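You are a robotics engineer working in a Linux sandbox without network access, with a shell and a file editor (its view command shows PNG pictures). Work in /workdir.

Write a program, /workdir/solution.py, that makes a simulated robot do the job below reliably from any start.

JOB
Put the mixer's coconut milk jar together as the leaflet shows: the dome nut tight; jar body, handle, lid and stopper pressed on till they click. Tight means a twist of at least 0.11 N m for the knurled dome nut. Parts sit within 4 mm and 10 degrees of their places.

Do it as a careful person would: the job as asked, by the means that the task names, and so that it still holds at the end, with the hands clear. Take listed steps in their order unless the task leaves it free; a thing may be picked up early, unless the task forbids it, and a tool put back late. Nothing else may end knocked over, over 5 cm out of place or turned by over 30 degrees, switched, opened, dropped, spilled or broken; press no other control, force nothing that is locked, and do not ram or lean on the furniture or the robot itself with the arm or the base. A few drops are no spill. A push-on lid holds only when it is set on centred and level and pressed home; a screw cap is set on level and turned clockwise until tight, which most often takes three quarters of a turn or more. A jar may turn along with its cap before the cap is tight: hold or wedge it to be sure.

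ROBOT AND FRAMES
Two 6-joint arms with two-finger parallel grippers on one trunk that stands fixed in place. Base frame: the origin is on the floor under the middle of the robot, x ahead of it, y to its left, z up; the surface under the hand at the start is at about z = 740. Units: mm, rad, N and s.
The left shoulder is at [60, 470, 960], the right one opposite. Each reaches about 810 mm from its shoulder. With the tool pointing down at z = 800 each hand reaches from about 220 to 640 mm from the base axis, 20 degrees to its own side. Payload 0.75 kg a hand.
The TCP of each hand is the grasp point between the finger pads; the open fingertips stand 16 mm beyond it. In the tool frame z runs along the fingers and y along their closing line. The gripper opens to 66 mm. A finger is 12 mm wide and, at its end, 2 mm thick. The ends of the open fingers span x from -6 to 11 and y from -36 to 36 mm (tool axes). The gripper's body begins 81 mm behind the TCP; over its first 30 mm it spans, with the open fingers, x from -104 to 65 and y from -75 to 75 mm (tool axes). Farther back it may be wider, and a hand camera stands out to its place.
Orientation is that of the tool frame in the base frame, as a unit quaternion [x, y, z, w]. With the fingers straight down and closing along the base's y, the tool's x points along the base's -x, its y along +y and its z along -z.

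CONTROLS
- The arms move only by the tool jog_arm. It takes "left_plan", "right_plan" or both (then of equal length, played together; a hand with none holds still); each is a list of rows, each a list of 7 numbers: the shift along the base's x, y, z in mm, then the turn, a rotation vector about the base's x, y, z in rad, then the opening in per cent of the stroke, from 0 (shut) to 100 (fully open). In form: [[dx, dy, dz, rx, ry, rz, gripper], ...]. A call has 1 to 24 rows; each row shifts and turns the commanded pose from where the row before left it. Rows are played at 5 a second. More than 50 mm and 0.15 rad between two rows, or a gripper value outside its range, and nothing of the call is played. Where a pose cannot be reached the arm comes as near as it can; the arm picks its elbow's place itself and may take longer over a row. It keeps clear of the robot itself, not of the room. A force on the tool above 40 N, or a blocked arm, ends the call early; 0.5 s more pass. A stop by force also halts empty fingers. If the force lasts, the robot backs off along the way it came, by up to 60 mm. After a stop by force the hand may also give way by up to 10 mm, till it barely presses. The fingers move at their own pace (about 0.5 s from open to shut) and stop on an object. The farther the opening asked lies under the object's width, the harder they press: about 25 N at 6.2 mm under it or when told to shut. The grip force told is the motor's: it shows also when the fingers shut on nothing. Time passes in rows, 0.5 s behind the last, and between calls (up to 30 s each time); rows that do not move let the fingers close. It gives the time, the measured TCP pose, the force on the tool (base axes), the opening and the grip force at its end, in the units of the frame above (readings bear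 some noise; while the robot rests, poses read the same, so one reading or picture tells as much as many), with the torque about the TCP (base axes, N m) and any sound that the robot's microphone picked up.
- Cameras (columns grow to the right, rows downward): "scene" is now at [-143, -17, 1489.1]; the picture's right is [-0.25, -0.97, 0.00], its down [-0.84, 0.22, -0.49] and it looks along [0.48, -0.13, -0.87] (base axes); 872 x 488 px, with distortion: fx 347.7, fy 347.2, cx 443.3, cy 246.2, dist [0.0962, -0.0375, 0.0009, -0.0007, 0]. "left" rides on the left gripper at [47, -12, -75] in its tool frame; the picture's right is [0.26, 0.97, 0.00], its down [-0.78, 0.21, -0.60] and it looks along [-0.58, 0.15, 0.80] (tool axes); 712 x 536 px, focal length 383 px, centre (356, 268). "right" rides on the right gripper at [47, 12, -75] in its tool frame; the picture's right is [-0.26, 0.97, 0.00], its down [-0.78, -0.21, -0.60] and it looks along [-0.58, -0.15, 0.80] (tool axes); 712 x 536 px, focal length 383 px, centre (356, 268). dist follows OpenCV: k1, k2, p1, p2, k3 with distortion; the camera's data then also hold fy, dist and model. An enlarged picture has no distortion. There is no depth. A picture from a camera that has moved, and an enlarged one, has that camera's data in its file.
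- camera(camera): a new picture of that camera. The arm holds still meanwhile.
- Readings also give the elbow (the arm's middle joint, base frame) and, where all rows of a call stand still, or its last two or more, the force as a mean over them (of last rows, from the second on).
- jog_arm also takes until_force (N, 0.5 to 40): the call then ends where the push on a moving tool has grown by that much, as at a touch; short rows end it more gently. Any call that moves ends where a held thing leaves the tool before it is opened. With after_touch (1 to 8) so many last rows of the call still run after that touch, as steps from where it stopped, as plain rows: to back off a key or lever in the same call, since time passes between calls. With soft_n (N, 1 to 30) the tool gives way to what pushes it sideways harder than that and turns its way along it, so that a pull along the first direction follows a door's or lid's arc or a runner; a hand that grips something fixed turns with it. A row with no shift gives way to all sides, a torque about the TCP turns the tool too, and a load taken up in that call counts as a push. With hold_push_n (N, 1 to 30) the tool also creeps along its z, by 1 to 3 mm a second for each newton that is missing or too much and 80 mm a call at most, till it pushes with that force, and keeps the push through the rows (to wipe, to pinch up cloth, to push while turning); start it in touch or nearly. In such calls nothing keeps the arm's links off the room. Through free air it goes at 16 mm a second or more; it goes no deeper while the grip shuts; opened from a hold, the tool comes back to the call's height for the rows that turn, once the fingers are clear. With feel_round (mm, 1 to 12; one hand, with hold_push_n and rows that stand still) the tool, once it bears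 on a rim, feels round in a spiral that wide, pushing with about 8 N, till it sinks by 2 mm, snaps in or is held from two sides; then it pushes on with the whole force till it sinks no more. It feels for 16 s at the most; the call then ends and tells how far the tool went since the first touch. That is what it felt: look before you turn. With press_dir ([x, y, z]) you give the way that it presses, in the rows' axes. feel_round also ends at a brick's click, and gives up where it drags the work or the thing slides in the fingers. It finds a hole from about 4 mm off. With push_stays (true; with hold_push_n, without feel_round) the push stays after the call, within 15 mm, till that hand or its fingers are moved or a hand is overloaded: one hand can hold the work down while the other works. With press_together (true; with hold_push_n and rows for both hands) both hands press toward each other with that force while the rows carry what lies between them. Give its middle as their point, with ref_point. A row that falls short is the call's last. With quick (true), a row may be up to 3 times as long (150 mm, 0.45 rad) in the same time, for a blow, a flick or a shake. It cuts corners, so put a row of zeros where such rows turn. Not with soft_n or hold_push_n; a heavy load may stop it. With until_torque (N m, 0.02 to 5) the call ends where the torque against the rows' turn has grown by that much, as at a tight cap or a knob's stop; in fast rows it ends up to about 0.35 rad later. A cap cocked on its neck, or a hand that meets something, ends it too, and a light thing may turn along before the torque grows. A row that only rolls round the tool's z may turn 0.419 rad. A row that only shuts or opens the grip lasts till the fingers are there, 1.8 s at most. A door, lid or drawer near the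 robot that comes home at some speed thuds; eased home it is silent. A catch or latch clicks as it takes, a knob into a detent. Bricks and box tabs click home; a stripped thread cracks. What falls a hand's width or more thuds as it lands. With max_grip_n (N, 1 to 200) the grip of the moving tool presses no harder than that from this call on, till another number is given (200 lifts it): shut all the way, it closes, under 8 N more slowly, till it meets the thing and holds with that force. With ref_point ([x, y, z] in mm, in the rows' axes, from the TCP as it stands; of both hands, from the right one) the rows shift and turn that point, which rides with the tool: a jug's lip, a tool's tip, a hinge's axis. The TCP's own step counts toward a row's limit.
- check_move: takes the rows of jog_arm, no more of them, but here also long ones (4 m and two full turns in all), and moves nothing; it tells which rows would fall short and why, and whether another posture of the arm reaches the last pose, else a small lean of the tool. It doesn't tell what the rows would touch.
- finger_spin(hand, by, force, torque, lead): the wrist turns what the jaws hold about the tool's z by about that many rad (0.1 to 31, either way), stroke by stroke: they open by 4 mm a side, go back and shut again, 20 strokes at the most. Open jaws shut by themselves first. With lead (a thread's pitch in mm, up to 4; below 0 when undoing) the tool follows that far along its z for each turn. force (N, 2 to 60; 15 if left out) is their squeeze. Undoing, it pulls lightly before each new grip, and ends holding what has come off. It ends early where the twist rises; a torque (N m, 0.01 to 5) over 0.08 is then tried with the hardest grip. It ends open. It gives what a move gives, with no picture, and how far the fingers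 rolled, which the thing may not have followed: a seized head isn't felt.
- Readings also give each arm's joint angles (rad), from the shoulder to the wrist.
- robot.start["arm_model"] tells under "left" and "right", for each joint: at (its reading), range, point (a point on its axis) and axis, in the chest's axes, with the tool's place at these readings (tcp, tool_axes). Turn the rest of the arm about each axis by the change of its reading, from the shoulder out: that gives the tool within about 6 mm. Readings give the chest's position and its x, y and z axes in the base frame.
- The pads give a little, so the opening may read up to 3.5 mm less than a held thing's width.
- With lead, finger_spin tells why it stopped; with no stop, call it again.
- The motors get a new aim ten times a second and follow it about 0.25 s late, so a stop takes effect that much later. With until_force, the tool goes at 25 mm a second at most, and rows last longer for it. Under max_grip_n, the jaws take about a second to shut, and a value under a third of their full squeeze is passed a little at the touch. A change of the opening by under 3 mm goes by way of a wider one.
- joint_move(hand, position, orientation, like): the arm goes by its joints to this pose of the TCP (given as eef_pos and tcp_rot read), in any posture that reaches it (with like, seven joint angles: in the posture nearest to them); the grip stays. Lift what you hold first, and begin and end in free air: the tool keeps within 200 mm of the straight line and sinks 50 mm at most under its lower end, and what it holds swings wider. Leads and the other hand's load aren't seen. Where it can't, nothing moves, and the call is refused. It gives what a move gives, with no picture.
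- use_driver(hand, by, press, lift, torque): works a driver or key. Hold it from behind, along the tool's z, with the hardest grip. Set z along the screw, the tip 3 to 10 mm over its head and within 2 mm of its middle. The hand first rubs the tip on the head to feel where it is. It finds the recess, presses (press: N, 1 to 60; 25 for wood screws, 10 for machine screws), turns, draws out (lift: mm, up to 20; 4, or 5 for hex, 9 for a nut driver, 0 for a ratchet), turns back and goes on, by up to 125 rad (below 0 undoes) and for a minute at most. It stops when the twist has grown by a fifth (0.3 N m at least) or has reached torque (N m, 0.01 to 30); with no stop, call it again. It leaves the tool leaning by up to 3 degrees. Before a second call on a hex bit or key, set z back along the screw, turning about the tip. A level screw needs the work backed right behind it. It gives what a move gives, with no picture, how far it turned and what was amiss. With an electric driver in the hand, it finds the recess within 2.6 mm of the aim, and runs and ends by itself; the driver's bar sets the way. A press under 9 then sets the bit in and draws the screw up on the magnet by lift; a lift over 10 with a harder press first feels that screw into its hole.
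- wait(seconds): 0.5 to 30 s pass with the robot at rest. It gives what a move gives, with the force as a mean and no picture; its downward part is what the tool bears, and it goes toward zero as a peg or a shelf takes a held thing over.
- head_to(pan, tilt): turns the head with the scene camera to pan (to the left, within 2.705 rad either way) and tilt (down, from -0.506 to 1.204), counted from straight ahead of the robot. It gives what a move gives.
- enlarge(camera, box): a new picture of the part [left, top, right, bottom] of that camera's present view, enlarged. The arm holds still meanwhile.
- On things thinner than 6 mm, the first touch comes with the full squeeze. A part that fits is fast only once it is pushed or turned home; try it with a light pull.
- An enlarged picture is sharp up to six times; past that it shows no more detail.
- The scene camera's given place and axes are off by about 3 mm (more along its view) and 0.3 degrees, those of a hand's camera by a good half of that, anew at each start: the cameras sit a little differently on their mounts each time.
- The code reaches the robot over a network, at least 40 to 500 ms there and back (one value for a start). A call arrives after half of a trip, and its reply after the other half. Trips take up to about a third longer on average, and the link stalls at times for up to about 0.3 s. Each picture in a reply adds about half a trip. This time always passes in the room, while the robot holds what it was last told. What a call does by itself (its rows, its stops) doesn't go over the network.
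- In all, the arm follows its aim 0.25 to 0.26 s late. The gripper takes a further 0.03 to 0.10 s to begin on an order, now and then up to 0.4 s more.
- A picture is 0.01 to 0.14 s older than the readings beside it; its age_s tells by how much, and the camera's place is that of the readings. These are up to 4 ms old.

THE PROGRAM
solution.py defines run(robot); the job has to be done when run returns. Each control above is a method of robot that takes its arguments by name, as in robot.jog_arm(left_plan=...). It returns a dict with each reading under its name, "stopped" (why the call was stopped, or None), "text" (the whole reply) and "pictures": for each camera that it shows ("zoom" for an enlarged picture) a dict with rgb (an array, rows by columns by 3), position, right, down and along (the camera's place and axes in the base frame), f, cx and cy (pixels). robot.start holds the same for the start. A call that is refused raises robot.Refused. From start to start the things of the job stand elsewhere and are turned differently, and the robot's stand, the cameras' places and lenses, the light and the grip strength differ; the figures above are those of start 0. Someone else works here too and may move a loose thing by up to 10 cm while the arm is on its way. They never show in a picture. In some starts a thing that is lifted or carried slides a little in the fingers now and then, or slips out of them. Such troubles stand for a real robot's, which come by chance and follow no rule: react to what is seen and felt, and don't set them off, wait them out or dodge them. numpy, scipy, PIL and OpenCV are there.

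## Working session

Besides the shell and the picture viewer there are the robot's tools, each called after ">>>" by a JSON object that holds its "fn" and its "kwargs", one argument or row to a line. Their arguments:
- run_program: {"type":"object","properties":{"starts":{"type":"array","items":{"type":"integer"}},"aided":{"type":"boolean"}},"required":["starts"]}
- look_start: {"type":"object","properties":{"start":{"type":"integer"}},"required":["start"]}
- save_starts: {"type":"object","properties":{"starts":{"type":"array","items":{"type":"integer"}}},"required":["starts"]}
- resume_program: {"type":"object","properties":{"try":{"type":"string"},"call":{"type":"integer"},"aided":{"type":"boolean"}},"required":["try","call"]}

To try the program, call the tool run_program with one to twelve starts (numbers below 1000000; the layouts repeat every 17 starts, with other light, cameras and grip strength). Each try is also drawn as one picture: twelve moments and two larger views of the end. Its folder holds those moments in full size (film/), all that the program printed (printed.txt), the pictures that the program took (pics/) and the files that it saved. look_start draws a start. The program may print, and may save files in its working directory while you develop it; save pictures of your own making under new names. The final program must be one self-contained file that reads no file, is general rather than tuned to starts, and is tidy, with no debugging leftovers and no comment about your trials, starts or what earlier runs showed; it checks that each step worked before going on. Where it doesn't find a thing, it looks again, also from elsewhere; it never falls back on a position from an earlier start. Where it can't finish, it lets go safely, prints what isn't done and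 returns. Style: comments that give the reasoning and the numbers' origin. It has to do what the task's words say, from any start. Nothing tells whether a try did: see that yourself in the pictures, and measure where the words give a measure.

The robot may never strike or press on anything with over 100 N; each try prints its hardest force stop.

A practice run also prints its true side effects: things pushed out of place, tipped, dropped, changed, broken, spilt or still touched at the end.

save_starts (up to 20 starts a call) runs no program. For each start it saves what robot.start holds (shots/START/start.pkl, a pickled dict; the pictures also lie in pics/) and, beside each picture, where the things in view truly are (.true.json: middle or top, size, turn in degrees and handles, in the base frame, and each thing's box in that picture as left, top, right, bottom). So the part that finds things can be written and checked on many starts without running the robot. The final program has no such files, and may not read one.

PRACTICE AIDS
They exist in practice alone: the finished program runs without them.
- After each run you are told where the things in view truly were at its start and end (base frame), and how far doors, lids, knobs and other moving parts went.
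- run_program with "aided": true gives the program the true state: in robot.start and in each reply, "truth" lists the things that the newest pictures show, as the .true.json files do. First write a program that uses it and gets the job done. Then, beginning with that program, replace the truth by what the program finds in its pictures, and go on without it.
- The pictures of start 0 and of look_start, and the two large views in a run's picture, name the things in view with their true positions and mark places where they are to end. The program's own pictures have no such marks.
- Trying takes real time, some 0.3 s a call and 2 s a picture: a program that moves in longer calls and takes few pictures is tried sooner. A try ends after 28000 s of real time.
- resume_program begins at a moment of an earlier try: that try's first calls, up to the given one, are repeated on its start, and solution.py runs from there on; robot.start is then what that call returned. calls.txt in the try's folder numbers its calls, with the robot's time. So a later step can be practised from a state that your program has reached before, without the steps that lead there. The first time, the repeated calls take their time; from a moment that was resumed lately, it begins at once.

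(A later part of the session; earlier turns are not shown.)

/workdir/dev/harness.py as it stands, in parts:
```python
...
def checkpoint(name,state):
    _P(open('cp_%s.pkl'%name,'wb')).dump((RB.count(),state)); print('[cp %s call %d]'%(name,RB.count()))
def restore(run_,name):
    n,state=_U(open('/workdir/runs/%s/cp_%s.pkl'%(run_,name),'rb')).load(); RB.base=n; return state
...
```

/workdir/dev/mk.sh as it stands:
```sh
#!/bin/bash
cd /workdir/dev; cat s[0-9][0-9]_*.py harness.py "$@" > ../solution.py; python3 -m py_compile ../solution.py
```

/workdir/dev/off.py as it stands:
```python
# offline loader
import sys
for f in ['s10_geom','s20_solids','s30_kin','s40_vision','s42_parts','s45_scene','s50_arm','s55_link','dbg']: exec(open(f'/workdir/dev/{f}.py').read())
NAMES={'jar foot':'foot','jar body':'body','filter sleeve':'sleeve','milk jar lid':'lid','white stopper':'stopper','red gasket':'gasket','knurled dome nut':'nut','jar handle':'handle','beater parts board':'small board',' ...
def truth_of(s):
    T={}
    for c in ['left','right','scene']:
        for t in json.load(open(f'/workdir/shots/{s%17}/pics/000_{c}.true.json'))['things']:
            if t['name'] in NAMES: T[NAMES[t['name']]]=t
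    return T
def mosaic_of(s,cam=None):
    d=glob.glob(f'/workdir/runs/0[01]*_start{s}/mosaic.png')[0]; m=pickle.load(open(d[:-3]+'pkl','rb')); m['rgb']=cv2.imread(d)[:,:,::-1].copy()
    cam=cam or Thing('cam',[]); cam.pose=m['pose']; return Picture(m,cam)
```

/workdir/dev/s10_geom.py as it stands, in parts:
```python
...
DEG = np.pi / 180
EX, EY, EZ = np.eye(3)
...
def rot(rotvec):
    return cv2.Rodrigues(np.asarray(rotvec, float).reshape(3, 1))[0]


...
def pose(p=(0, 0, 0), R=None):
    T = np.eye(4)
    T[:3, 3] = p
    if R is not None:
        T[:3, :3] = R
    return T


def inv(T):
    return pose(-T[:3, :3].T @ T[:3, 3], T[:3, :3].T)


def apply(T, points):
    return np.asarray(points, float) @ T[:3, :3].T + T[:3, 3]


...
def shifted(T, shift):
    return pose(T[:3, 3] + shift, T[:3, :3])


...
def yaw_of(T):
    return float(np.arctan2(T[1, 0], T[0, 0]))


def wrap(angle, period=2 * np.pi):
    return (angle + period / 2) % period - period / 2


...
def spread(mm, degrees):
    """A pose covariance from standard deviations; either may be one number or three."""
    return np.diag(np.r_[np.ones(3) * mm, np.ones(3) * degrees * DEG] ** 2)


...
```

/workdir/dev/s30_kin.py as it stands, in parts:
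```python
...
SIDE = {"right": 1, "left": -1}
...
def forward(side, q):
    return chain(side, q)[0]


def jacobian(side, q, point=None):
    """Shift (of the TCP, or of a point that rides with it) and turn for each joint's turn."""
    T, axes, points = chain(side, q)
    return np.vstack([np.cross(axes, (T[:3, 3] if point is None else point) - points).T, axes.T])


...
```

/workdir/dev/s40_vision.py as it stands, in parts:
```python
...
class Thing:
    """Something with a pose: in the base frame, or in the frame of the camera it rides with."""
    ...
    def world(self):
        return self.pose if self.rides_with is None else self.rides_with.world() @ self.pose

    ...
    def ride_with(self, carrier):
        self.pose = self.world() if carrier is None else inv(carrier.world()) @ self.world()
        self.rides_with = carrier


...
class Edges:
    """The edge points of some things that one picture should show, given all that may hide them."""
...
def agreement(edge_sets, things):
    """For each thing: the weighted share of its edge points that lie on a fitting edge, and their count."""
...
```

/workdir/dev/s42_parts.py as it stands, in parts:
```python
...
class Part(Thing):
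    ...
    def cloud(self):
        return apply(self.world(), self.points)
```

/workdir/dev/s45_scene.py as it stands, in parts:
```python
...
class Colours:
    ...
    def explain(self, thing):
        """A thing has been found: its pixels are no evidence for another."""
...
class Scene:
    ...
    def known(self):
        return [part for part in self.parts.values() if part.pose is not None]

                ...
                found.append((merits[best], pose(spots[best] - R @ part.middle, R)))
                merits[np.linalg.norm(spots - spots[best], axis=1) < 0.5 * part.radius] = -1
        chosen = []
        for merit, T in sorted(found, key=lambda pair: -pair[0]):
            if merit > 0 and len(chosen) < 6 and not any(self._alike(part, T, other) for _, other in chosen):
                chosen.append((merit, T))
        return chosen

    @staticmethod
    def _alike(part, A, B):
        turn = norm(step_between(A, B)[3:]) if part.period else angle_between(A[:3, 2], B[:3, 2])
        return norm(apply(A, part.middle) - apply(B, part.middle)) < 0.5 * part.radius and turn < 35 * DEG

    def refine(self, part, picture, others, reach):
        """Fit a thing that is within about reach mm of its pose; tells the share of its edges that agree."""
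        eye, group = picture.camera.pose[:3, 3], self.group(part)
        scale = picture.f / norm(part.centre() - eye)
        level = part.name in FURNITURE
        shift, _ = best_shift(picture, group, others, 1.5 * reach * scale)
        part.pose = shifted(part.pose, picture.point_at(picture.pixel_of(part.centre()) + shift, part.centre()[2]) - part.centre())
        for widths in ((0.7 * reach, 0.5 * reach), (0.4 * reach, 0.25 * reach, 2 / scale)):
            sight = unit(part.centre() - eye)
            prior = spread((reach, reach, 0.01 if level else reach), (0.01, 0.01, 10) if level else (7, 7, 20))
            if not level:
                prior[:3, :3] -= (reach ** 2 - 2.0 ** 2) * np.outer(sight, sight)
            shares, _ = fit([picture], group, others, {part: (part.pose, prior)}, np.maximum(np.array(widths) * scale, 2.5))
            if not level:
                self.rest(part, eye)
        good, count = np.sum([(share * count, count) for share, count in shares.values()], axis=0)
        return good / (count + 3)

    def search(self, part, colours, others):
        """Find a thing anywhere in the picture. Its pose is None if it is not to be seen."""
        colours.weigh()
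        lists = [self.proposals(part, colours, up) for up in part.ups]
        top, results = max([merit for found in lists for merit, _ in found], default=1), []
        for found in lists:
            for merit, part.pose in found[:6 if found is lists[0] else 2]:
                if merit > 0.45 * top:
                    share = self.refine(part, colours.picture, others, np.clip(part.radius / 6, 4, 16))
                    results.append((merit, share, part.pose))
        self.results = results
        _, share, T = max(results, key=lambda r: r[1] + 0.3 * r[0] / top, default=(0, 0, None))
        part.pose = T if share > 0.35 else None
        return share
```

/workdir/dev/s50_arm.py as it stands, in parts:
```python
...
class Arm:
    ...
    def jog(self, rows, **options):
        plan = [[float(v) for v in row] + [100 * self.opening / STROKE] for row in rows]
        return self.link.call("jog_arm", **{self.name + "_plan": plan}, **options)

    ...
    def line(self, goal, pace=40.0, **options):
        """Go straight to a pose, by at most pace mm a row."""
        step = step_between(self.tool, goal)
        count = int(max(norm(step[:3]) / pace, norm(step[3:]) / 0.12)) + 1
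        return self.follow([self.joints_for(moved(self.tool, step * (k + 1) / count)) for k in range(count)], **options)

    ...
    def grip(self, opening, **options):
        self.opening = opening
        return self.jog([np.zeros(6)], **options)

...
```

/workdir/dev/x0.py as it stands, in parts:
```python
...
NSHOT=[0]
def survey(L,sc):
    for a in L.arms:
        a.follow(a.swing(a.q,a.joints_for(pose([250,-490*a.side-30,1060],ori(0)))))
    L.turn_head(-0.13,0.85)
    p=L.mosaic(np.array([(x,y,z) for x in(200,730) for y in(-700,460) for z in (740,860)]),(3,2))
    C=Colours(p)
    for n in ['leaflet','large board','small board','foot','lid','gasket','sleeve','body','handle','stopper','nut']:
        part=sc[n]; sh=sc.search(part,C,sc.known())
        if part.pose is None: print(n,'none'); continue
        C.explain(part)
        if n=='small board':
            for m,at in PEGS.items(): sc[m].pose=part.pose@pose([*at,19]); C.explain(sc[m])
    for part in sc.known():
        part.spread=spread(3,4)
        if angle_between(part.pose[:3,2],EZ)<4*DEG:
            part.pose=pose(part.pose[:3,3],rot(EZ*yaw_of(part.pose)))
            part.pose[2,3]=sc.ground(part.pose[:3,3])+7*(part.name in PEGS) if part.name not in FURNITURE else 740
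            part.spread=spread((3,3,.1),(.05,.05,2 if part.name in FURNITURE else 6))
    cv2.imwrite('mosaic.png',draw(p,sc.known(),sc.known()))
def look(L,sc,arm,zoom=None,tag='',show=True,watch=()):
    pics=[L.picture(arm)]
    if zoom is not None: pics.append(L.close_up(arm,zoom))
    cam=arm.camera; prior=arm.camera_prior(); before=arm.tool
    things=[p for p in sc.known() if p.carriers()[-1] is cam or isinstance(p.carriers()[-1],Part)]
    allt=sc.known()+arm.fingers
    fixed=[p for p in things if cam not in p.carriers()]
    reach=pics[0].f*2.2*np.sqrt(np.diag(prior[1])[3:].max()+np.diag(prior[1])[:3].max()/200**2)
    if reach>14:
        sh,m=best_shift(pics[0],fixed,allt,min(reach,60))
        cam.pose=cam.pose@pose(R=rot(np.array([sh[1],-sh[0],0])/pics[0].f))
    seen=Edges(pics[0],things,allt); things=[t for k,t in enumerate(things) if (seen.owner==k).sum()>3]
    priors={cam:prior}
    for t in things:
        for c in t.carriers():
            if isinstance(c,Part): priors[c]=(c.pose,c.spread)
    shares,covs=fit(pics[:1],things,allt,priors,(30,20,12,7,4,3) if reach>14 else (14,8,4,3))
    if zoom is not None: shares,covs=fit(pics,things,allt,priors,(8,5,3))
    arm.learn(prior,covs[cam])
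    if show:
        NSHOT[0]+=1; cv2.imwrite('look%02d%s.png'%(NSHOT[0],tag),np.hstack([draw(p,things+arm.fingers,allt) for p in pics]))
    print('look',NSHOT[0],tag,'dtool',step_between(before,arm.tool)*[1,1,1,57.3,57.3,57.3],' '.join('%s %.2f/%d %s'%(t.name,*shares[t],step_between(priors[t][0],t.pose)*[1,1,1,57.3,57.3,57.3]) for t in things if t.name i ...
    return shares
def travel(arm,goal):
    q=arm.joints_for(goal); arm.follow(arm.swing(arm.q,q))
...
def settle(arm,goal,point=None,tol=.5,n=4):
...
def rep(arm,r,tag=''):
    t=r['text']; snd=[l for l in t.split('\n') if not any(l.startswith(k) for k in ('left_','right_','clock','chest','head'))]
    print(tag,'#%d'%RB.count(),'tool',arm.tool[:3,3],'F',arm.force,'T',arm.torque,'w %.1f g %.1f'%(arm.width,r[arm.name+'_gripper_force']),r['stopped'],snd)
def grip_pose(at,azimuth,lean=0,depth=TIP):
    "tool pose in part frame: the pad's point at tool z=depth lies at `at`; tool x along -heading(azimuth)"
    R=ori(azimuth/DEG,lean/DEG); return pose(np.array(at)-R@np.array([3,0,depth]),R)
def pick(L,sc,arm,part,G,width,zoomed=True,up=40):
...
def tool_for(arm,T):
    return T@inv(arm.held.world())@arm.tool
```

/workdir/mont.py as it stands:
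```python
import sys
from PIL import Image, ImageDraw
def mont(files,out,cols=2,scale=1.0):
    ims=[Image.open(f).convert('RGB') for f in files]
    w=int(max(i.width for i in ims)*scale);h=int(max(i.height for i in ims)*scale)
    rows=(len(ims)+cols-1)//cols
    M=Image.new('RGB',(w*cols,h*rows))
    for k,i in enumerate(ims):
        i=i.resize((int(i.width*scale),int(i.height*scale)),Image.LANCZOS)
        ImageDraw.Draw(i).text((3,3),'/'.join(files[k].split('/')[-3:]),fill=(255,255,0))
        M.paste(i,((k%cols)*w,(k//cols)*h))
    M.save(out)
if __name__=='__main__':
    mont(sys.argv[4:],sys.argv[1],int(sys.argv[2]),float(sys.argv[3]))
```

View /workdir/pics/m.png

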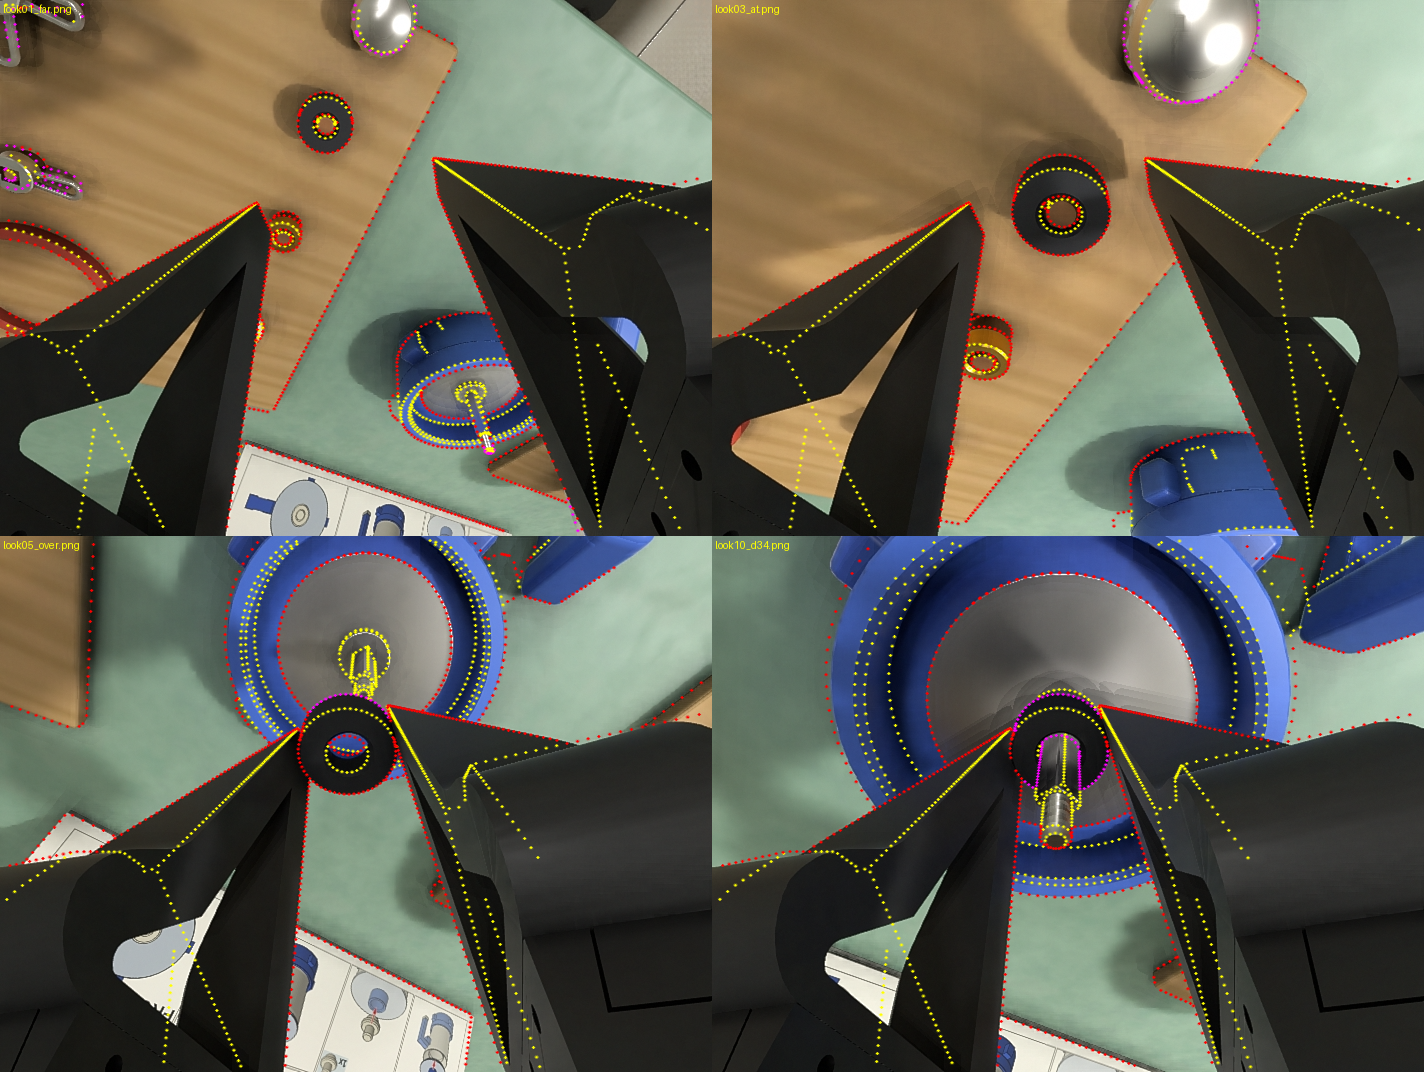

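View /workdir/pics/m2.png

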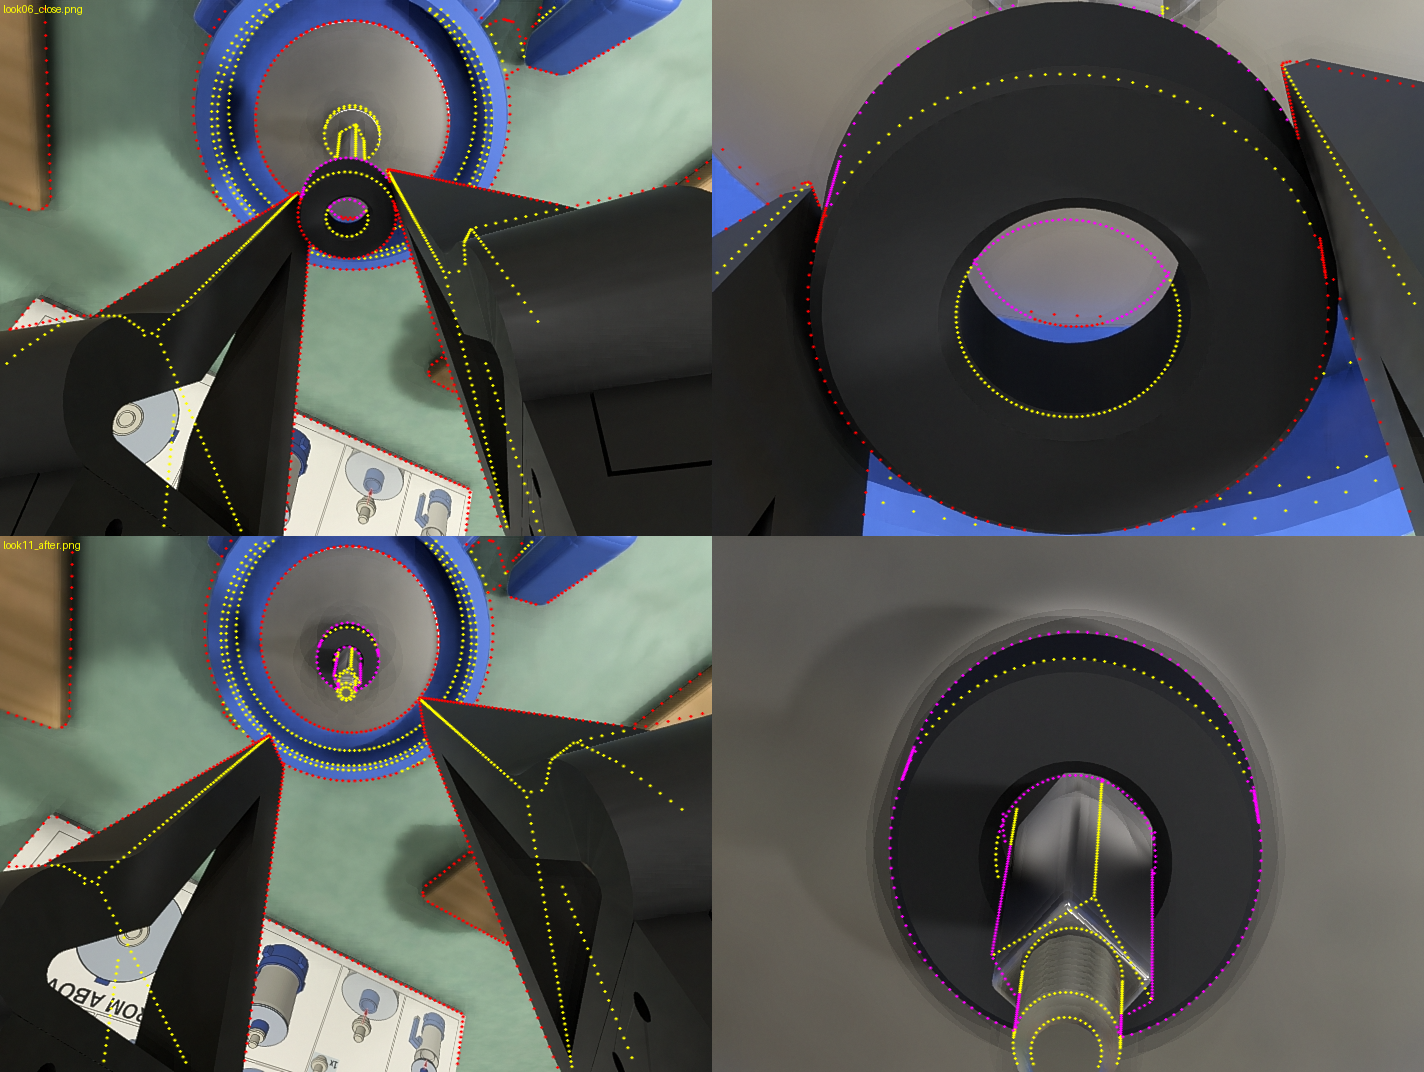

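```bash
cd /workdir/dev; python3 - <<'E'
s=open('s45_scene.py').read()
s=s.replace('''    def search(self, part''','''    @staticmethod
    def find_turn(part, picture, others):
        """Lugs and socket are small beside the round rest: try all turns, judged by their edges alone."""
        marks, rest = (Thing(part.name, [solid for solid in part.solids if isinstance(solid, kind)], part.pose)
                       for kind in (Hull, Lathe))
        results = []
        for yaw in np.arange(0, part.period, 3 * DEG):
            marks.pose = part.pose @ pose(R=rot(EZ * yaw))
            share, count = agreement([Edges(picture, [marks], others + [rest], 4.0)], [marks])[marks]
            results.append(((share - 0.4) * count, marks.pose))
        merit, part.pose = max(results, key=lambda pair: pair[0])
        return merit

    def search(self, part''')
open('s45_scene.py','w').write(s)
s=open('x0.py').read()
s=s.replace("""        C.explain(part)
        if n=='small""","""        if n in('foot','body'): print(n,'turn',sc.find_turn(part,p,[o for o in sc.known() if o is not part]),yaw_of(part.pose)/DEG)
        C.explain(part)
        if n=='small""")
s=s.replace("""snd=[l for l in t.split('\\n') if not any(l.startswith(k) for k in ('left_','right_','clock','chest','head'))]""","""snd=[l.split('; the commanded')[0] for l in t.split('\\n') if not any(l.startswith(k) for k in ('left_','right_','clock','chest','head','left joints allow','right joints allow'))]""")
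s=s.replace("r['stopped'],snd)","'t%.1f'%r['clock'],snd)")
s+='''
def rel(sc,part): 
    T=inv(sc['foot'].world())@part.world(); print('  rel',T[:3,3],'tilt',T[:2,2]*57.3,'yaw %.1f'%(wrap(yaw_of(T),min(part.period,np.pi/2) or 1e-6)/DEG))
def seat(sc,part,h,near):
    "goal pose at height h over the foot's base, turned as near as may be to `near`"
    F=sc['foot'].world(); d=yaw_of(near)-yaw_of(F)
    if part.period: d=np.round(d/(np.pi/2))*np.pi/2
    return F@pose([0,0,h],rot(EZ*d))
def bring(L,sc,arm,part,h,high=120,tol=.4):
    T=lambda z: seat(sc,part,z,part.world())
    arm.line(shifted(arm.tool,EZ*(740+high-part.world()[2,3])))
    arm.line(tool_for(arm,T(high))); look(L,sc,arm,tag='_over',watch=['foot',part.name])
    arm.line(tool_for(arm,T(h+8)),pace=15);look(L,sc,arm,tag='_close',watch=['foot',part.name])
    pt=apply(inv(arm.tool),part.world()[:3,3])
    settle(arm,tool_for(arm,T(h+8)),pt,tol=1)
    arm.line(tool_for(arm,T(h)),pace=5)
    settle(arm,tool_for(arm,T(h)),pt,tol=tol)
def push(arm,n,**k):
    R=forward(arm.side,arm.q)[:3,:3]@arm.tool[:3,:3].T
    return arm.jog([np.zeros(6)]*2,hold_push_n=n,press_dir=[float(v) for v in R@-EZ],**k)
def release(L,sc,arm,part,w,up=70):
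    rep(arm,arm.grip(w),'open'); part.ride_with(sc['foot']); arm.held=None
    arm.line(shifted(arm.tool,EZ*up)); look(L,sc,arm,part.cloud(),tag='_after',watch=['foot',part.name]); rel(sc,part)
'''
open('x0.py','w').write(s)
E
cat > e7.py <<'E'
def main(rb):
    L,sc=restore('012_start17','bush'); arm=L.arms[0]; foot=sc['foot']
    foot.pose=pose(foot.pose[:3,3],rot(EZ*(yaw_of(foot.pose)+wrap(-103*DEG-yaw_of(foot.pose),np.pi/2)))); sc['bush'].spread=spread(.3,.5)
    arm.line(shifted(arm.tool,EZ*50))
    part=sc['four-armed beater']
    G=grip_pose([0,0,0.5],135*DEG)
    pick(L,sc,arm,part,G,24); bring(L,sc,arm,part,82); checkpoint('over',(L,sc))
    look(L,sc,arm,part.cloud(),tag='_set',watch=['foot',part.name]); rel(sc,part)
    rep(arm,push(arm,3),'push'); rel(sc,part); look(L,sc,arm,part.cloud(),tag='_pushed',watch=['foot',part.name]); rel(sc,part)
    if part.world()[2,3]>740+46:
        rep(arm,push(arm,5,feel_round=3),'feel'); rel(sc,part); look(L,sc,arm,part.cloud(),tag='_felt',watch=['foot',part.name]); rel(sc,part)
    release(L,sc,arm,part,40); checkpoint('four',(L,sc))
E
./mk.sh x0.py e7.py
```

```text
(no output)
```

>>> {"fn": "resume_program", "kwargs": {
  "try": "012_start17",
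  "call": 39
}}

```text
start 17: the program ran to its end; ended at 117 s after 35 calls; force stops 0; side effects: none; picture: runs/013_start17/film.png
truly, at the start (base frame, mm): jar foot middle [456.0, -72.0, 779.0], turned -103.0 degrees; black seal bush middle [328.0, -251.0, 763.0], turned -86.0 degrees; four-armed beater middle [337.0, -380.0, 763.0], turned -86.0 degrees; brass spacer middle [393.0, -246.0, 763.0], turned -86.0 degrees; two-armed beater middle [417.0, -375.0, 763.0], turned -86.0 degrees; red gasket middle [503.0, -368.0, 756.0], turned -108.0 degrees; filter sleeve middle [534.0, 298.0, 801.0], turned 103.0 degrees; knurled dome nut middle [282.0, -247.0, 762.0], turned -24.0 degrees; jar body middle [520.0, 152.0, 804.0], turned -97.0 degrees; jar handle middle [355.0, -30.0, 755.0], turned -164.0 degrees; milk jar lid middle [392.0, 292.0, 767.0], turned -97.0 degrees; white stopper middle [473.0, -250.0, 768.0], turned -171.0 degrees; beater parts board middle [433.0, -319.0, 753.0], turned -86.0 degrees; jar parts board middle [458.0, 216.0, 788.0], turned -97.0 degrees
truly, at the end (base frame, mm): jar foot middle [455.0, -70.0, 779.0], turned -102.0 degrees; black seal bush middle [455.0, -70.0, 778.0], turned -86.0 degrees; four-armed beater middle [455.0, -70.0, 787.0], turned -104.0 degrees; brass spacer middle [392.0, -247.0, 763.0], turned -86.0 degrees; two-armed beater middle [417.0, -376.0, 763.0], turned -86.0 degrees; red gasket middle [502.0, -368.0, 756.0], turned -108.0 degrees; filter sleeve middle [534.0, 298.0, 801.0], turned 103.0 degrees; knurled dome nut middle [281.0, -248.0, 762.0], turned -24.0 degrees; jar body middle [520.0, 152.0, 804.0], turned -97.0 degrees; jar handle middle [355.0, -30.0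, 755.0], turned -164.0 degrees; milk jar lid middle [392.0, 292.0, 767.0], turned -97.0 degrees; white stopper middle [473.0, -251.0, 768.0], turned -171.0 degrees; beater parts board middle [433.0, -319.0, 753.0], turned -86.0 degrees; jar parts board middle [458.0, 216.0, 788.0], turned -97.0 degrees; jar leaflet middle [782.0, -4.0, 873.0], turned -101.0 degrees
  settle 1 [-0.24  0.15  1.42] [-0.22  0.43  0.04]
look 3 _at dtool [-0.14  0.11 -0.04  0.04 -0.03  0.04] four-armed beater 0.84/84 [ 0.21 -0.11  0.    0.    0.   -0.04]
  at [ 1.14  0.77 -0.29 -0.01 -0.02 -0.09]
  settle 1 [0.52 0.18 0.4 ] [-0.2   0.17 -0.63]
shut #49 tool [ 334.7  -374.83  775.51] F [2.5 0.3 2.3] T [0.   0.11 0.01] w 25.2 g 29.2 t72.2 []
lift #50 tool [ 336.38 -374.12  815.56] F [-1.1 -0.6 -3.8] T [ 0.03 -0.08  0.02] w 25.2 g 28.9 t73.7 []
look 4 _held dtool [-0.14 -0.14 -0.06  0.15 -0.16 -0.02] four-armed beater 0.73/309 [-0.37 -0.72  0.43  0.26  1.22 -0.79]
  in hand [-0.47 -0.2   0.08 -0.69  0.33 -0.71]
look 5 _over dtool [ 1.42 -0.07  0.21  0.13 -0.39 -0.15] foot 0.78/158 [-0.84 -0.25  0.   -0.   -0.    0.14] four-armed beater 0.87/81 [-0.06 -0.26  0.12  0.69 -0.49 -0.25]
look 6 _close dtool [-0.13 -0.17 -0.46 -0.07  0.08  0.03] foot 0.74/188 [ 0.28  0.4   0.    0.   -0.   -0.02] four-armed beater 0.87/77 [ 0.    0.15  0.08  0.21 -0.06  0.  ]
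  settle 0 [-0.4   0.08 -1.71] [ 0.11 -0.38  0.24]
  settle 3 [1.79 1.15 4.25] [-0.35 -0.18 -0.16]
[cp over call 62]
look 7 _set dtool [-0.22  0.35 -0.17 -0.1   0.01  0.  ] foot 0.64/273 [ 0.   -0.14  0.    0.    0.    1.52] four-armed beater 0.81/298 [-0.03  0.1  -0.56 -0.88 -0.21 -0.13]
  rel [-1.2   2.08 78.08] tilt [-0.41  0.66] yaw -1.4
push #65 tool [449.44 -64.68 834.8 ] F [-4.5 -5.4  1.5] T [-0.07  0.07  0.07] w 25.1 g 29.0 t90.0 []
  rel [ 0.03  1.33 77.69] tilt [-0.66  0.82] yaw -1.5
look 8 _pushed dtool [-0.02  0.12 -0.09 -0.05 -0.02  0.  ] foot 0.65/274 [-0.07 -0.08  0.    0.   -0.   -0.12] four-armed beater 0.82/297 [-0.01  0.04 -0.36  0.11 -0.23 -0.1 ]
  rel [ 0.12  1.48 77.91] tilt [-0.35  0.87] yaw -1.4
feel #68 tool [452.92 -62.23 798.2 ] F [-7.7 -9.   8. ] T [0.03 0.06 0.11] w 25.1 g 28.7 t112.1 ['the right tool went since the first touch: [1.3, 2.0, -0.2]']
  rel [ 3.2  -1.65 41.36] tilt [-0.63  1.45] yaw -2.9
look 9 _felt dtool [ 0.11 -0.36 -0.32  0.11  0.15  0.05] foot 0.69/331 [ 0.69  1.69  0.01 -0.   -0.    1.01] four-armed beater 0.71/178 [ 0.05 -0.04 -0.17  0.9   0.08 -0.07]
  rel [ 1.05 -1.29 41.15] tilt [-0.32  0.48] yaw -3.8
open #71 tool [451.62 -61.1  792.2 ] F [-2.9 -3.7  2.9] T [-0.13  0.    0.04] w 39.9 g 0.1 t115.0 []
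look 10 _after dtool [ 0.49 -0.36 -0.96 -0.04 -0.14 -0.1 ] foot 0.69/344 [ 0.42  0.7   0.02  0.   -0.   -2.49] four-armed beater 0.27/143 [-0.29 -0.33  0.19 -0.44 -0.62  0.64]
  rel [ 1.97  0.08 35.67] tilt [-0.85  0.71] yaw -3.2
[cp four call 74]
```

```bash
cd /workdir/dev; cat > lg.py <<'E'
exec(open('/workdir/dev/off.py').read())
L=pickle.load(open(f'/workdir/runs/{sys.argv[1]}/log.pkl','rb')); h=sys.argv[2]; a,b=map(int,sys.argv[3:5]); base=int(sys.argv[5]) if len(sys.argv)>5 else 0
pq=None
for i,(n,k,r) in enumerate(L):
    if h+'_eef_pos' not in r: continue
    q=np.array(r[h+'_joint angles'])[[0,1,3,4,5,6]]; p=np.array(r[h+'_eef_pos'])
    if a<=i+base<=b and pq is not None:
        rows=np.array(k.get(h+'_plan',[[0]*7])); s=rows[:,:6].sum(0)
        J=jacobian(SIDE[h],q)
        print(i+base,n[:3],len(rows),'cmd',s[:3].round(1),'dq cmd',(np.linalg.solve(J,s)*1000).round(),'got',((q-pq)*1000).round(),'dp',(p-pp).round(1),'F',r[h+'_contact_force'],'t',r['clock'],{x:y for x,y in k.items() if 'plan' not in x and x!='press_dir' and x!='box'})
    pq=q; pp=p
print(q)
E
python3 lg.py 013_start17 right 40 74 39; cd ../runs/013_start17;  python3 ../../mont.py /workdir/pics/m2.png 1 1 look07_set.png look09_felt.png
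```

```text
40 jog 2 cmd [-0.7 -0.8 50.1] dq cmd [  -0.   -6. -155.   -0.  161.   -2.] got [   0.  -19. -133.    0.  150.    0.] dp [ 0.4  1.1 50.4] F [0.1, -0.3, -3.6] t 60.9 {}
41 jog 11 cmd [-128.2 -314.7  -54.6] dq cmd [ -897.  -503.   844.     6.  -304. -1013.] got [-467. -892. 1562.   33. -681. -578.] dp [-128.3 -307.6  -34.9] F [5.3, 2.0, -1.2] t 63.9 {}
43 jog 2 cmd [  6.3  -3.  -80. ] dq cmd [  -6.  270.    2.  -34. -246.   35.] got [ -11.  227.   44.  -22. -256.    9.] dp [  6.8  -3.2 -75.4] F [1.6, 1.2, 2.1] t 66.2 {}
45 jog 1 cmd [ 0.7  1.  -0. ] dq cmd [ 0.  0.  0.  6. -5.  4.] got [  0.   3.   2.   3. -13.   4.] dp [ 1.   0.6 -1.1] F [0.0, 1.6, 2.8] t 68.0 {}
46 jog 2 cmd [ -1.1   2.2 -23.6] dq cmd [  9.  80.  -0.  -5. -72.   2.] got [ -2.  76.   7.  -2. -73.   0.] dp [ -1.2  -0.4 -23.4] F [1.3, 0.4, 2.1] t 69.2 {}
48 jog 1 cmd [ 0.9  1.  -0. ] dq cmd [ -0.   0.  -0.   6.  -6. -10.] got [  0.   1.   0.   4.  -7. -13.] dp [ 0.5  0.6 -0.7] F [0.9, 1.2, 1.5] t 71.0 {}
49 jog 1 cmd [0. 0. 0.] dq cmd [ 0. -0. -0. -0.  0. -0.] got [ 0.  0.  1. -5. -2.  4.] dp [ 0.  -0.5 -0.3] F [2.5, 0.3, 2.3] t 72.2 {}
50 jog 3 cmd [ 8.4  1.7 47.2] dq cmd [  -0. -131.  -44.   -2.  147.    3.] got [   2. -118.  -28.   -2.  154.    7.] dp [ 1.8  0.  40.3] F [-1.1, -0.6, -3.8] t 73.7 {}
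53 jog 2 cmd [-0.4 -1.3 62.5] dq cmd [  -0. -144.  -85.   -1.  228.    1.] got [   0. -159.  -59.    3.  213.   -2.] dp [-0.6 -0.6 59.5] F [-0.6, 0.2, -3.9] t 76.5 {}
54 jog 9 cmd [116.6 307.3  -8.6] dq cmd [  236.  1774. -3361.    -1.  1620.   472.] got [  477.   895. -1442.   -31.   571.   792.] dp [121.7 305.4  -9. ] F [-8.3, -9.8, -0.4] t 79.1 {}
56 jog 2 cmd [-5.4  2.6 -7.6] dq cmd [   1.  -53.  127.   25. -125.  -22.] got [   0.  -28.  110.   23. -119.   -7.] dp [ -4.    2.8 -17.5] F [11.0, 10.9, -2.0] t 81.2 {}
58 jog 2 cmd [ -2.1  -2.4 -23.3] dq cmd [  2.  29.  25.  -7. -35.  -1.] got [  0.  -3.  44.  -4. -44.  -7.] dp [ -1.   -2.4 -10.5] F [3.5, 3.6, 1.4] t 83.1 {}
59 jog 1 cmd [-0.   2.7 -0.1] dq cmd [  0.   0.   0.  10. -10.  11.] got [ 0.  0.  2.  7. -7.  7.] dp [-0.4  1.7 -0.4] F [1.0, 0.2, 1.6] t 84.2 {}
60 jog 1 cmd [1.2 0.3 0. ] dq cmd [ -0.  -0.   0.  -3.  -5. -14.] got [  0.   0.   1.  -3. -12.   0.] dp [ 1.7  1.3 -0.6] F [3.6, 3.3, 1.2] t 85.3 {}
61 jog 1 cmd [-1.6 -0.5 -0. ] dq cmd [-0. -0. -0.  4.  7. -4.] got [  0.   0.   9.   3.   0. -12.] dp [-2.1 -1.4 -2.5] F [0.6, 0.2, 1.1] t 86.4 {}
62 jog 1 cmd [1.8 0.6 0. ] dq cmd [ 0.  0.  0. -5. -9. 17.] got [0. 0. 0. 0. 3. 5.] dp [-0.5 -0.3  0. ] F [-5.0, -5.1, 0.4] t 87.3 {}
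65 jog 2 cmd [0. 0. 0.] dq cmd [-0. -0. -0.  0.  0. -0.] got [ 0.  1. -2.  0. -5.  2.] dp [ 0.9  1.  -0.4] F [-4.5, -5.4, 1.5] t 90.0 {'hold_push_n': 3}
68 jog 2 cmd [0. 0. 0.] dq cmd [ 0. -0. -0.  0.  0. -0.] got [  0.  60.  13.  -7. -82.  30.] dp [  3.4   2.4 -36.6] F [-7.7, -9.0, 8.0] t 112.1 {'hold_push_n': 5, 'feel_round': 3}
71 jog 1 cmd [0. 0. 0.] dq cmd [-0. -0. -0.  0.  0. -0.] got [ 3. 10. -2.  2. -5.  3.] dp [-1.4  1.5 -5.7] F [-2.9, -3.7, 2.9] t 115.0 {}
72 jog 3 cmd [ 4.8  5.4 88.2] dq cmd [   0.  -81. -145.    3.  186.  -11.] got [  4. -78. -84.   3. 155. -21.] dp [ 0.2  3.1 69.2] F [-1.1, 0.2, -3.1] t 116.4 {}
[ 0.81  0.86  0.88 -0.04  1.38  0.22]
```

View /workdir/pics/m2.png

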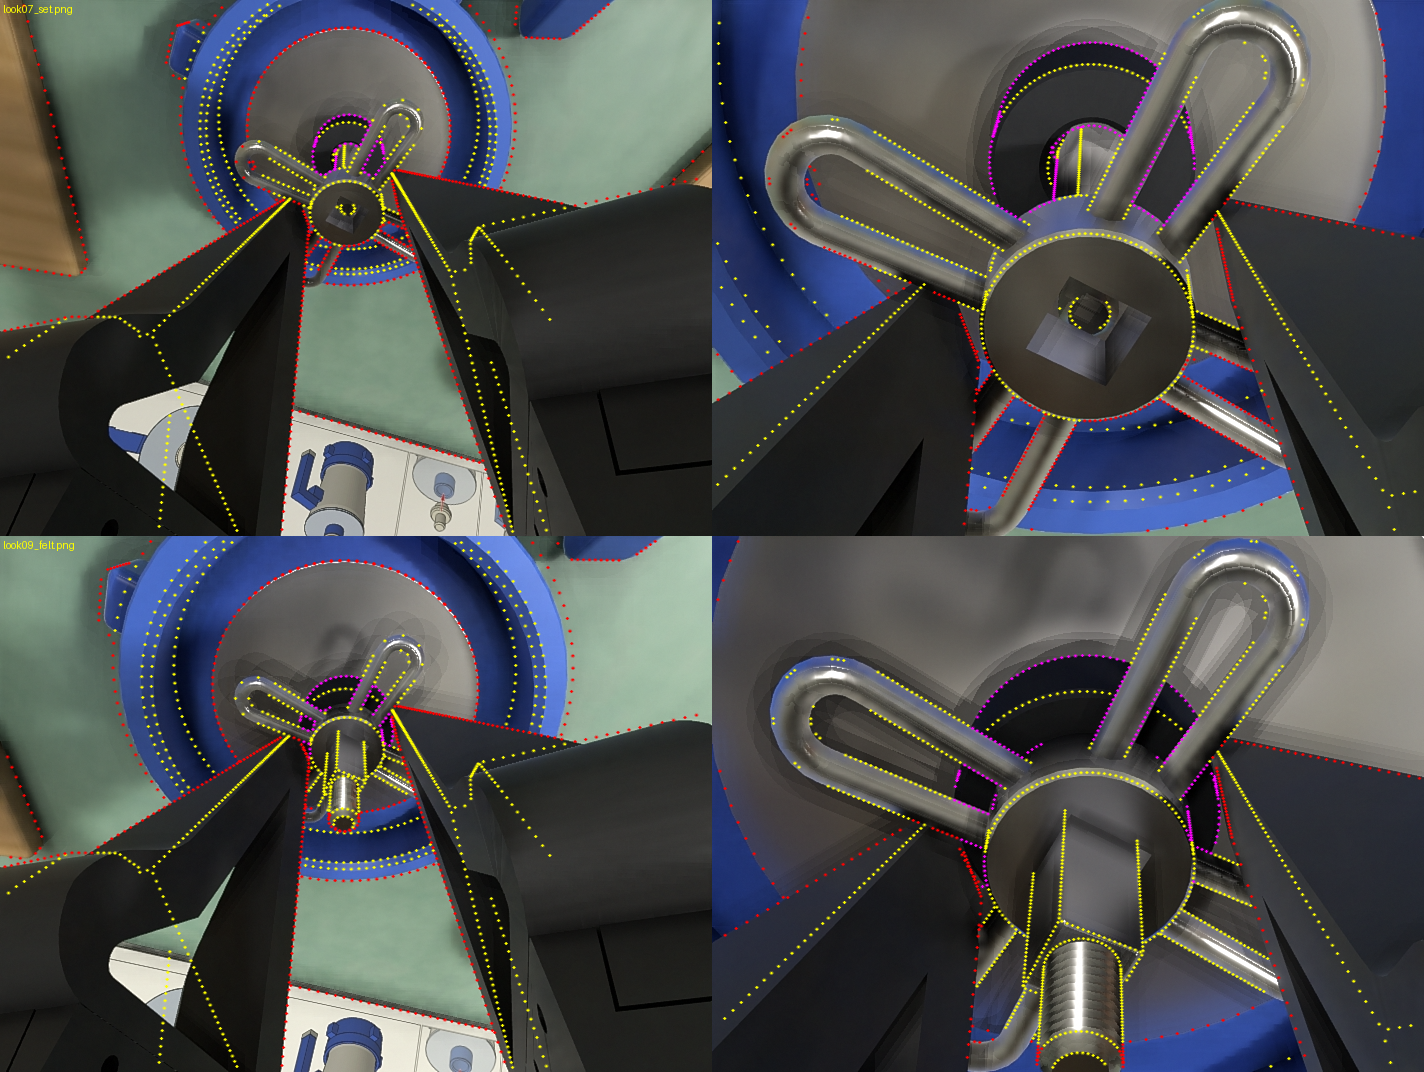

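```bash
cd /workdir/dev; python3 - <<'E'
s=open('x0.py').read()
i=s.index('def bring(')
s=s[:i]+'''def bring(L,sc,arm,part,h,high=120,tol=.6):
    T=lambda z: seat(sc,part,z,part.world())
    if 740+high-part.world()[2,3]>5: arm.line(shifted(arm.tool,EZ*(740+high-part.world()[2,3])))
    travel(arm,tool_for(arm,T(high))); look(L,sc,arm,tag='_over',watch=['foot',part.name])
    arm.line(tool_for(arm,T(h)),pace=12);look(L,sc,arm,tag='_close',watch=['foot',part.name])
    pt=apply(inv(arm.tool),part.world()[:3,3])
    settle(arm,tool_for(arm,T(h)),pt,tol=tol)
def push(arm,n,rows=2,**k):
    R=forward(arm.side,arm.q)[:3,:3]@arm.tool[:3,:3].T
    return arm.jog([np.zeros(6)]*rows,hold_push_n=n,press_dir=[float(v) for v in R@-EZ],**k)
def insert(L,sc,arm,part,h,n=6,feel=3):
    rep(arm,push(arm,n),'push'); rel(sc,part); look(L,sc,arm,part.cloud(),tag='_pushed',watch=['foot',part.name]); rel(sc,part)
    if part.world()[2,3]>740+h+3:
        rep(arm,push(arm,n,feel_round=feel),'feel'); rel(sc,part); look(L,sc,arm,part.cloud(),tag='_felt',watch=['foot',part.name]); rel(sc,part)
def release(L,sc,arm,part,w,h,up=70):
    part.pose=seat(sc,part,h,part.world()); part.rides_with=None; part.ride_with(sc['foot']); arm.held=None; part.spread=spread(1,2)
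    rep(arm,arm.grip(w),'open')
    arm.line(shifted(arm.tool,EZ*up)); look(L,sc,arm,part.cloud(),tag='_after',watch=['foot',part.name]); rel(sc,part)
'''
s=s.replace("def look(L,sc,arm,zoom=None,tag='',show=True,watch=()):","def look(L,sc,arm,zoom=None,tag='',show=True,watch=(),loud=False):")
s=s.replace("    print('look',NSHOT[0]","    if loud or zoom is not None: print('look',NSHOT[0]")
open('x0.py','w').write(s)
E
cat > e8.py <<'E'
def main(rb):
    L,sc=restore('013_start17','four'); arm=L.arms[0]; foot=sc['foot']
    sc['four-armed beater'].pose[:3,3]=[0,0,43]; sc['four-armed beater'].spread=spread(.3,1)
    arm.line(shifted(arm.tool,EZ*50))
    part=sc['spacer']
    pick(L,sc,arm,part,grip_pose([0,0,0.5],45*DEG-yaw_of(part.pose)),19); bring(L,sc,arm,part,86)
    insert(L,sc,arm,part,51); release(L,sc,arm,part,35,51)
    part=sc['two-armed beater']; arm.line(shifted(arm.tool,EZ*40))
    pick(L,sc,arm,part,grip_pose([0,0,0.5],180*DEG),19); bring(L,sc,arm,part,86)
    insert(L,sc,arm,part,59); release(L,sc,arm,part,35,59); checkpoint('two',(L,sc))
    part=sc['nut']; arm.line(shifted(arm.tool,EZ*40))
    pick(L,sc,arm,part,grip_pose([0,0,2],90*DEG-yaw_of(part.pose)),24.4); bring(L,sc,arm,part,86); checkpoint('nutover',(L,sc))
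    rep(arm,push(arm,5),'push'); rel(sc,part); look(L,sc,arm,part.cloud(),tag='_pushed',watch=['foot',part.name]); rel(sc,part)
    checkpoint('nuton',(L,sc)); print(arm.q)
E
./mk.sh x0.py e8.py
```

```text
(no output)
```

>>> {"fn": "resume_program", "kwargs": {
  "try": "013_start17",
  "call": 74
}}

```text
start 17: the program ran to its end; ended at 258 s after 97 calls; force stops 0; side effects: mj nut is still touched; picture: runs/014_start17/film.png
truly, at the start (base frame, mm): jar foot middle [456.0, -72.0, 779.0], turned -103.0 degrees; black seal bush middle [328.0, -251.0, 763.0], turned -86.0 degrees; four-armed beater middle [337.0, -380.0, 763.0], turned -86.0 degrees; brass spacer middle [393.0, -246.0, 763.0], turned -86.0 degrees; two-armed beater middle [417.0, -375.0, 763.0], turned -86.0 degrees; red gasket middle [503.0, -368.0, 756.0], turned -108.0 degrees; filter sleeve middle [534.0, 298.0, 801.0], turned 103.0 degrees; knurled dome nut middle [282.0, -247.0, 762.0], turned -24.0 degrees; jar body middle [520.0, 152.0, 804.0], turned -97.0 degrees; jar handle middle [355.0, -30.0, 755.0], turned -164.0 degrees; milk jar lid middle [392.0, 292.0, 767.0], turned -97.0 degrees; white stopper middle [473.0, -250.0, 768.0], turned -171.0 degrees; beater parts board middle [433.0, -319.0, 753.0], turned -86.0 degrees; jar parts board middle [458.0, 216.0, 788.0], turned -97.0 degrees
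truly, at the end (base frame, mm): jar foot middle [455.0, -69.0, 779.0], turned -102.0 degrees; black seal bush middle [455.0, -69.0, 778.0], turned -86.0 degrees; four-armed beater middle [455.0, -70.0, 787.0], turned -99.0 degrees; brass spacer middle [455.0, -69.0, 795.0], turned -82.0 degrees; two-armed beater middle [455.0, -70.0, 803.0], turned -102.0 degrees; red gasket middle [501.0, -369.0, 756.0], turned -108.0 degrees; filter sleeve middle [534.0, 298.0, 801.0], turned 103.0 degrees; knurled dome nut middle [456.0, -70.0, 829.0], turned -25.0 degrees; jar body middle [520.0, 152.0, 804.0], turned -97.0 degrees; jar handle middle [355.0, -30.0, 755.0], turned -164.0 degrees; milk jar lid middle [392.0, 292.0, 767.0], turned -97.0 degrees; white stopper middle [471.0, -252.0, 768.0], turned -171.0 degrees; beater parts board middle [431.0, -320.0, 753.0], turned -86.0 degrees; jar parts board middle [458.0, 216.0, 788.0], turned -97.0 degrees; jar leaflet middle [782.0, -4.0, 873.0], turned -101.0 degrees
 414.81 -366.75  814.13] F [-1.2  0.5 -4.3] T [-0.02 -0.04 -0.02] w 17.9 g 28.8 t187.1 []
look 13 _held dtool [-0.34 -0.1   0.63  0.07 -0.19  0.02] two-armed beater 0.66/216 [-0.75  0.19  0.29  0.23  1.53  1.17]
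  in hand [-0.52 -0.12  0.72 -1.51 -0.48 -0.24]
  settle 3 [-0.62  0.49 -1.63] [-0.72 -0.52 -0.02]
push #134 tool [450.81 -61.82 844.23] F [ 7.7  8.1 -1.2] T [-0.02  0.13 -0.06] w 17.9 g 28.8 t200.8 []
  rel [ 0.23 -0.87 86.13] tilt [-0.8  -0.41] yaw 0.1
look 16 _pushed dtool [-0.1  -0.04 -0.21  0.01 -0.11 -0.01] foot 0.66/284 [-0.38  0.32  0.    0.    0.    0.09] two-armed beater 0.84/220 [-0.04 -0.07  0.4   0.07 -0.39 -0.37]
  rel [ 0.12 -1.34 85.56] tilt [-0.63  0.2 ] yaw 0.1
feel #137 tool [451.49 -60.65 814.85] F [4.1 1.4 6.3] T [ 0.07 -0.11 -0.06] w 17.9 g 29.1 t222.5 ['the right tool went since the first touch: [-0.2, -0.1, -5.2]']
  rel [ 2.03 -2.23 56.36] tilt [-2.37  1.39] yaw 0.1
look 17 _felt dtool [-0.39  0.15 -0.47  0.13  0.    0.  ] foot 0.67/298 [ 1.62 -0.58  0.01 -0.    0.   -1.16] two-armed beater 0.74/159 [-0.4  -0.26 -0.27 -0.18  0.22 -0.96]
  rel [ 1.89 -0.35 55.92] tilt [-2.6   1.73] yaw 2.1
open #140 tool [445.58 -61.15 810.07] F [1.8 1.6 2.4] T [-0.05  0.06 -0.04] w 34.5 g 0.0 t225.4 []
look 18 _after dtool [ 0.4  -0.06 -0.78 -0.03  0.06 -0.03] foot 0.71/339 [-0.81  0.6   0.01  0.   -0.    1.4 ] two-armed beater 0.77/136 [-0.32  0.33 -0.59  0.1   0.76  0.27]
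  rel [-0.32  0.33 58.41] tilt [ 0.76 -0.1 ] yaw 0.3
[cp two call 143]
  settle 1 [ 0.33 -0.01  3.22] [-0.33  0.48 -0.02]
  at [ 0.21 -2.89 -1.7   0.18  0.04  0.27]
  settle 3 [-0.46 -0.02  1.28] [-0.18  0.09  0.41]
shut #156 tool [ 276.91 -243.1   769.32] F [-1.   0.3  1.2] T [-0.01  0.06 -0.03] w 22.3 g 29.0 t242.9 []
lift #157 tool [ 278.63 -241.93  808.05] F [-1.1  0.  -3.8] T [ 0.05 -0.02  0.01] w 22.3 g 28.8 t244.2 []
look 22 _held dtool [-0.03 -0.    0.65  0.11 -0.08 -0.02] nut 0.39/179 [-0.65 -0.21 -0.05  0.33  0.02 -0.02]
  in hand [ 0.05  0.01 -1.3  -0.25  0.4  -0.21]
  settle 3 [-0.25  0.66  7.88] [-0.08  0.16  0.48]
[cp nutover call 168]
push #169 tool [452.05 -60.8  834.84] F [4.1 4.  1.7] T [-0.02  0.11  0.08] w 22.3 g 29.1 t257.2 []
  rel [ 0.65 -1.14 77.23] tilt [-0.48  0.39] yaw -0.0
look 25 _pushed dtool [ 0.04 -0.04 -0.09  0.02 -0.01  0.01] foot 0.69/195 [-0.01 -0.07 -0.   -0.    0.    0.09] nut 0.69/186 [-0.13  0.14 -0.17 -0.35  0.05 -0.16]
  rel [ 0.69 -1.32 77.35] tilt [-0.85  0.49] yaw -0.0
[cp nuton call 171]
[ 0.8   0.9   0.89 -0.03  1.35 -0.78]
```

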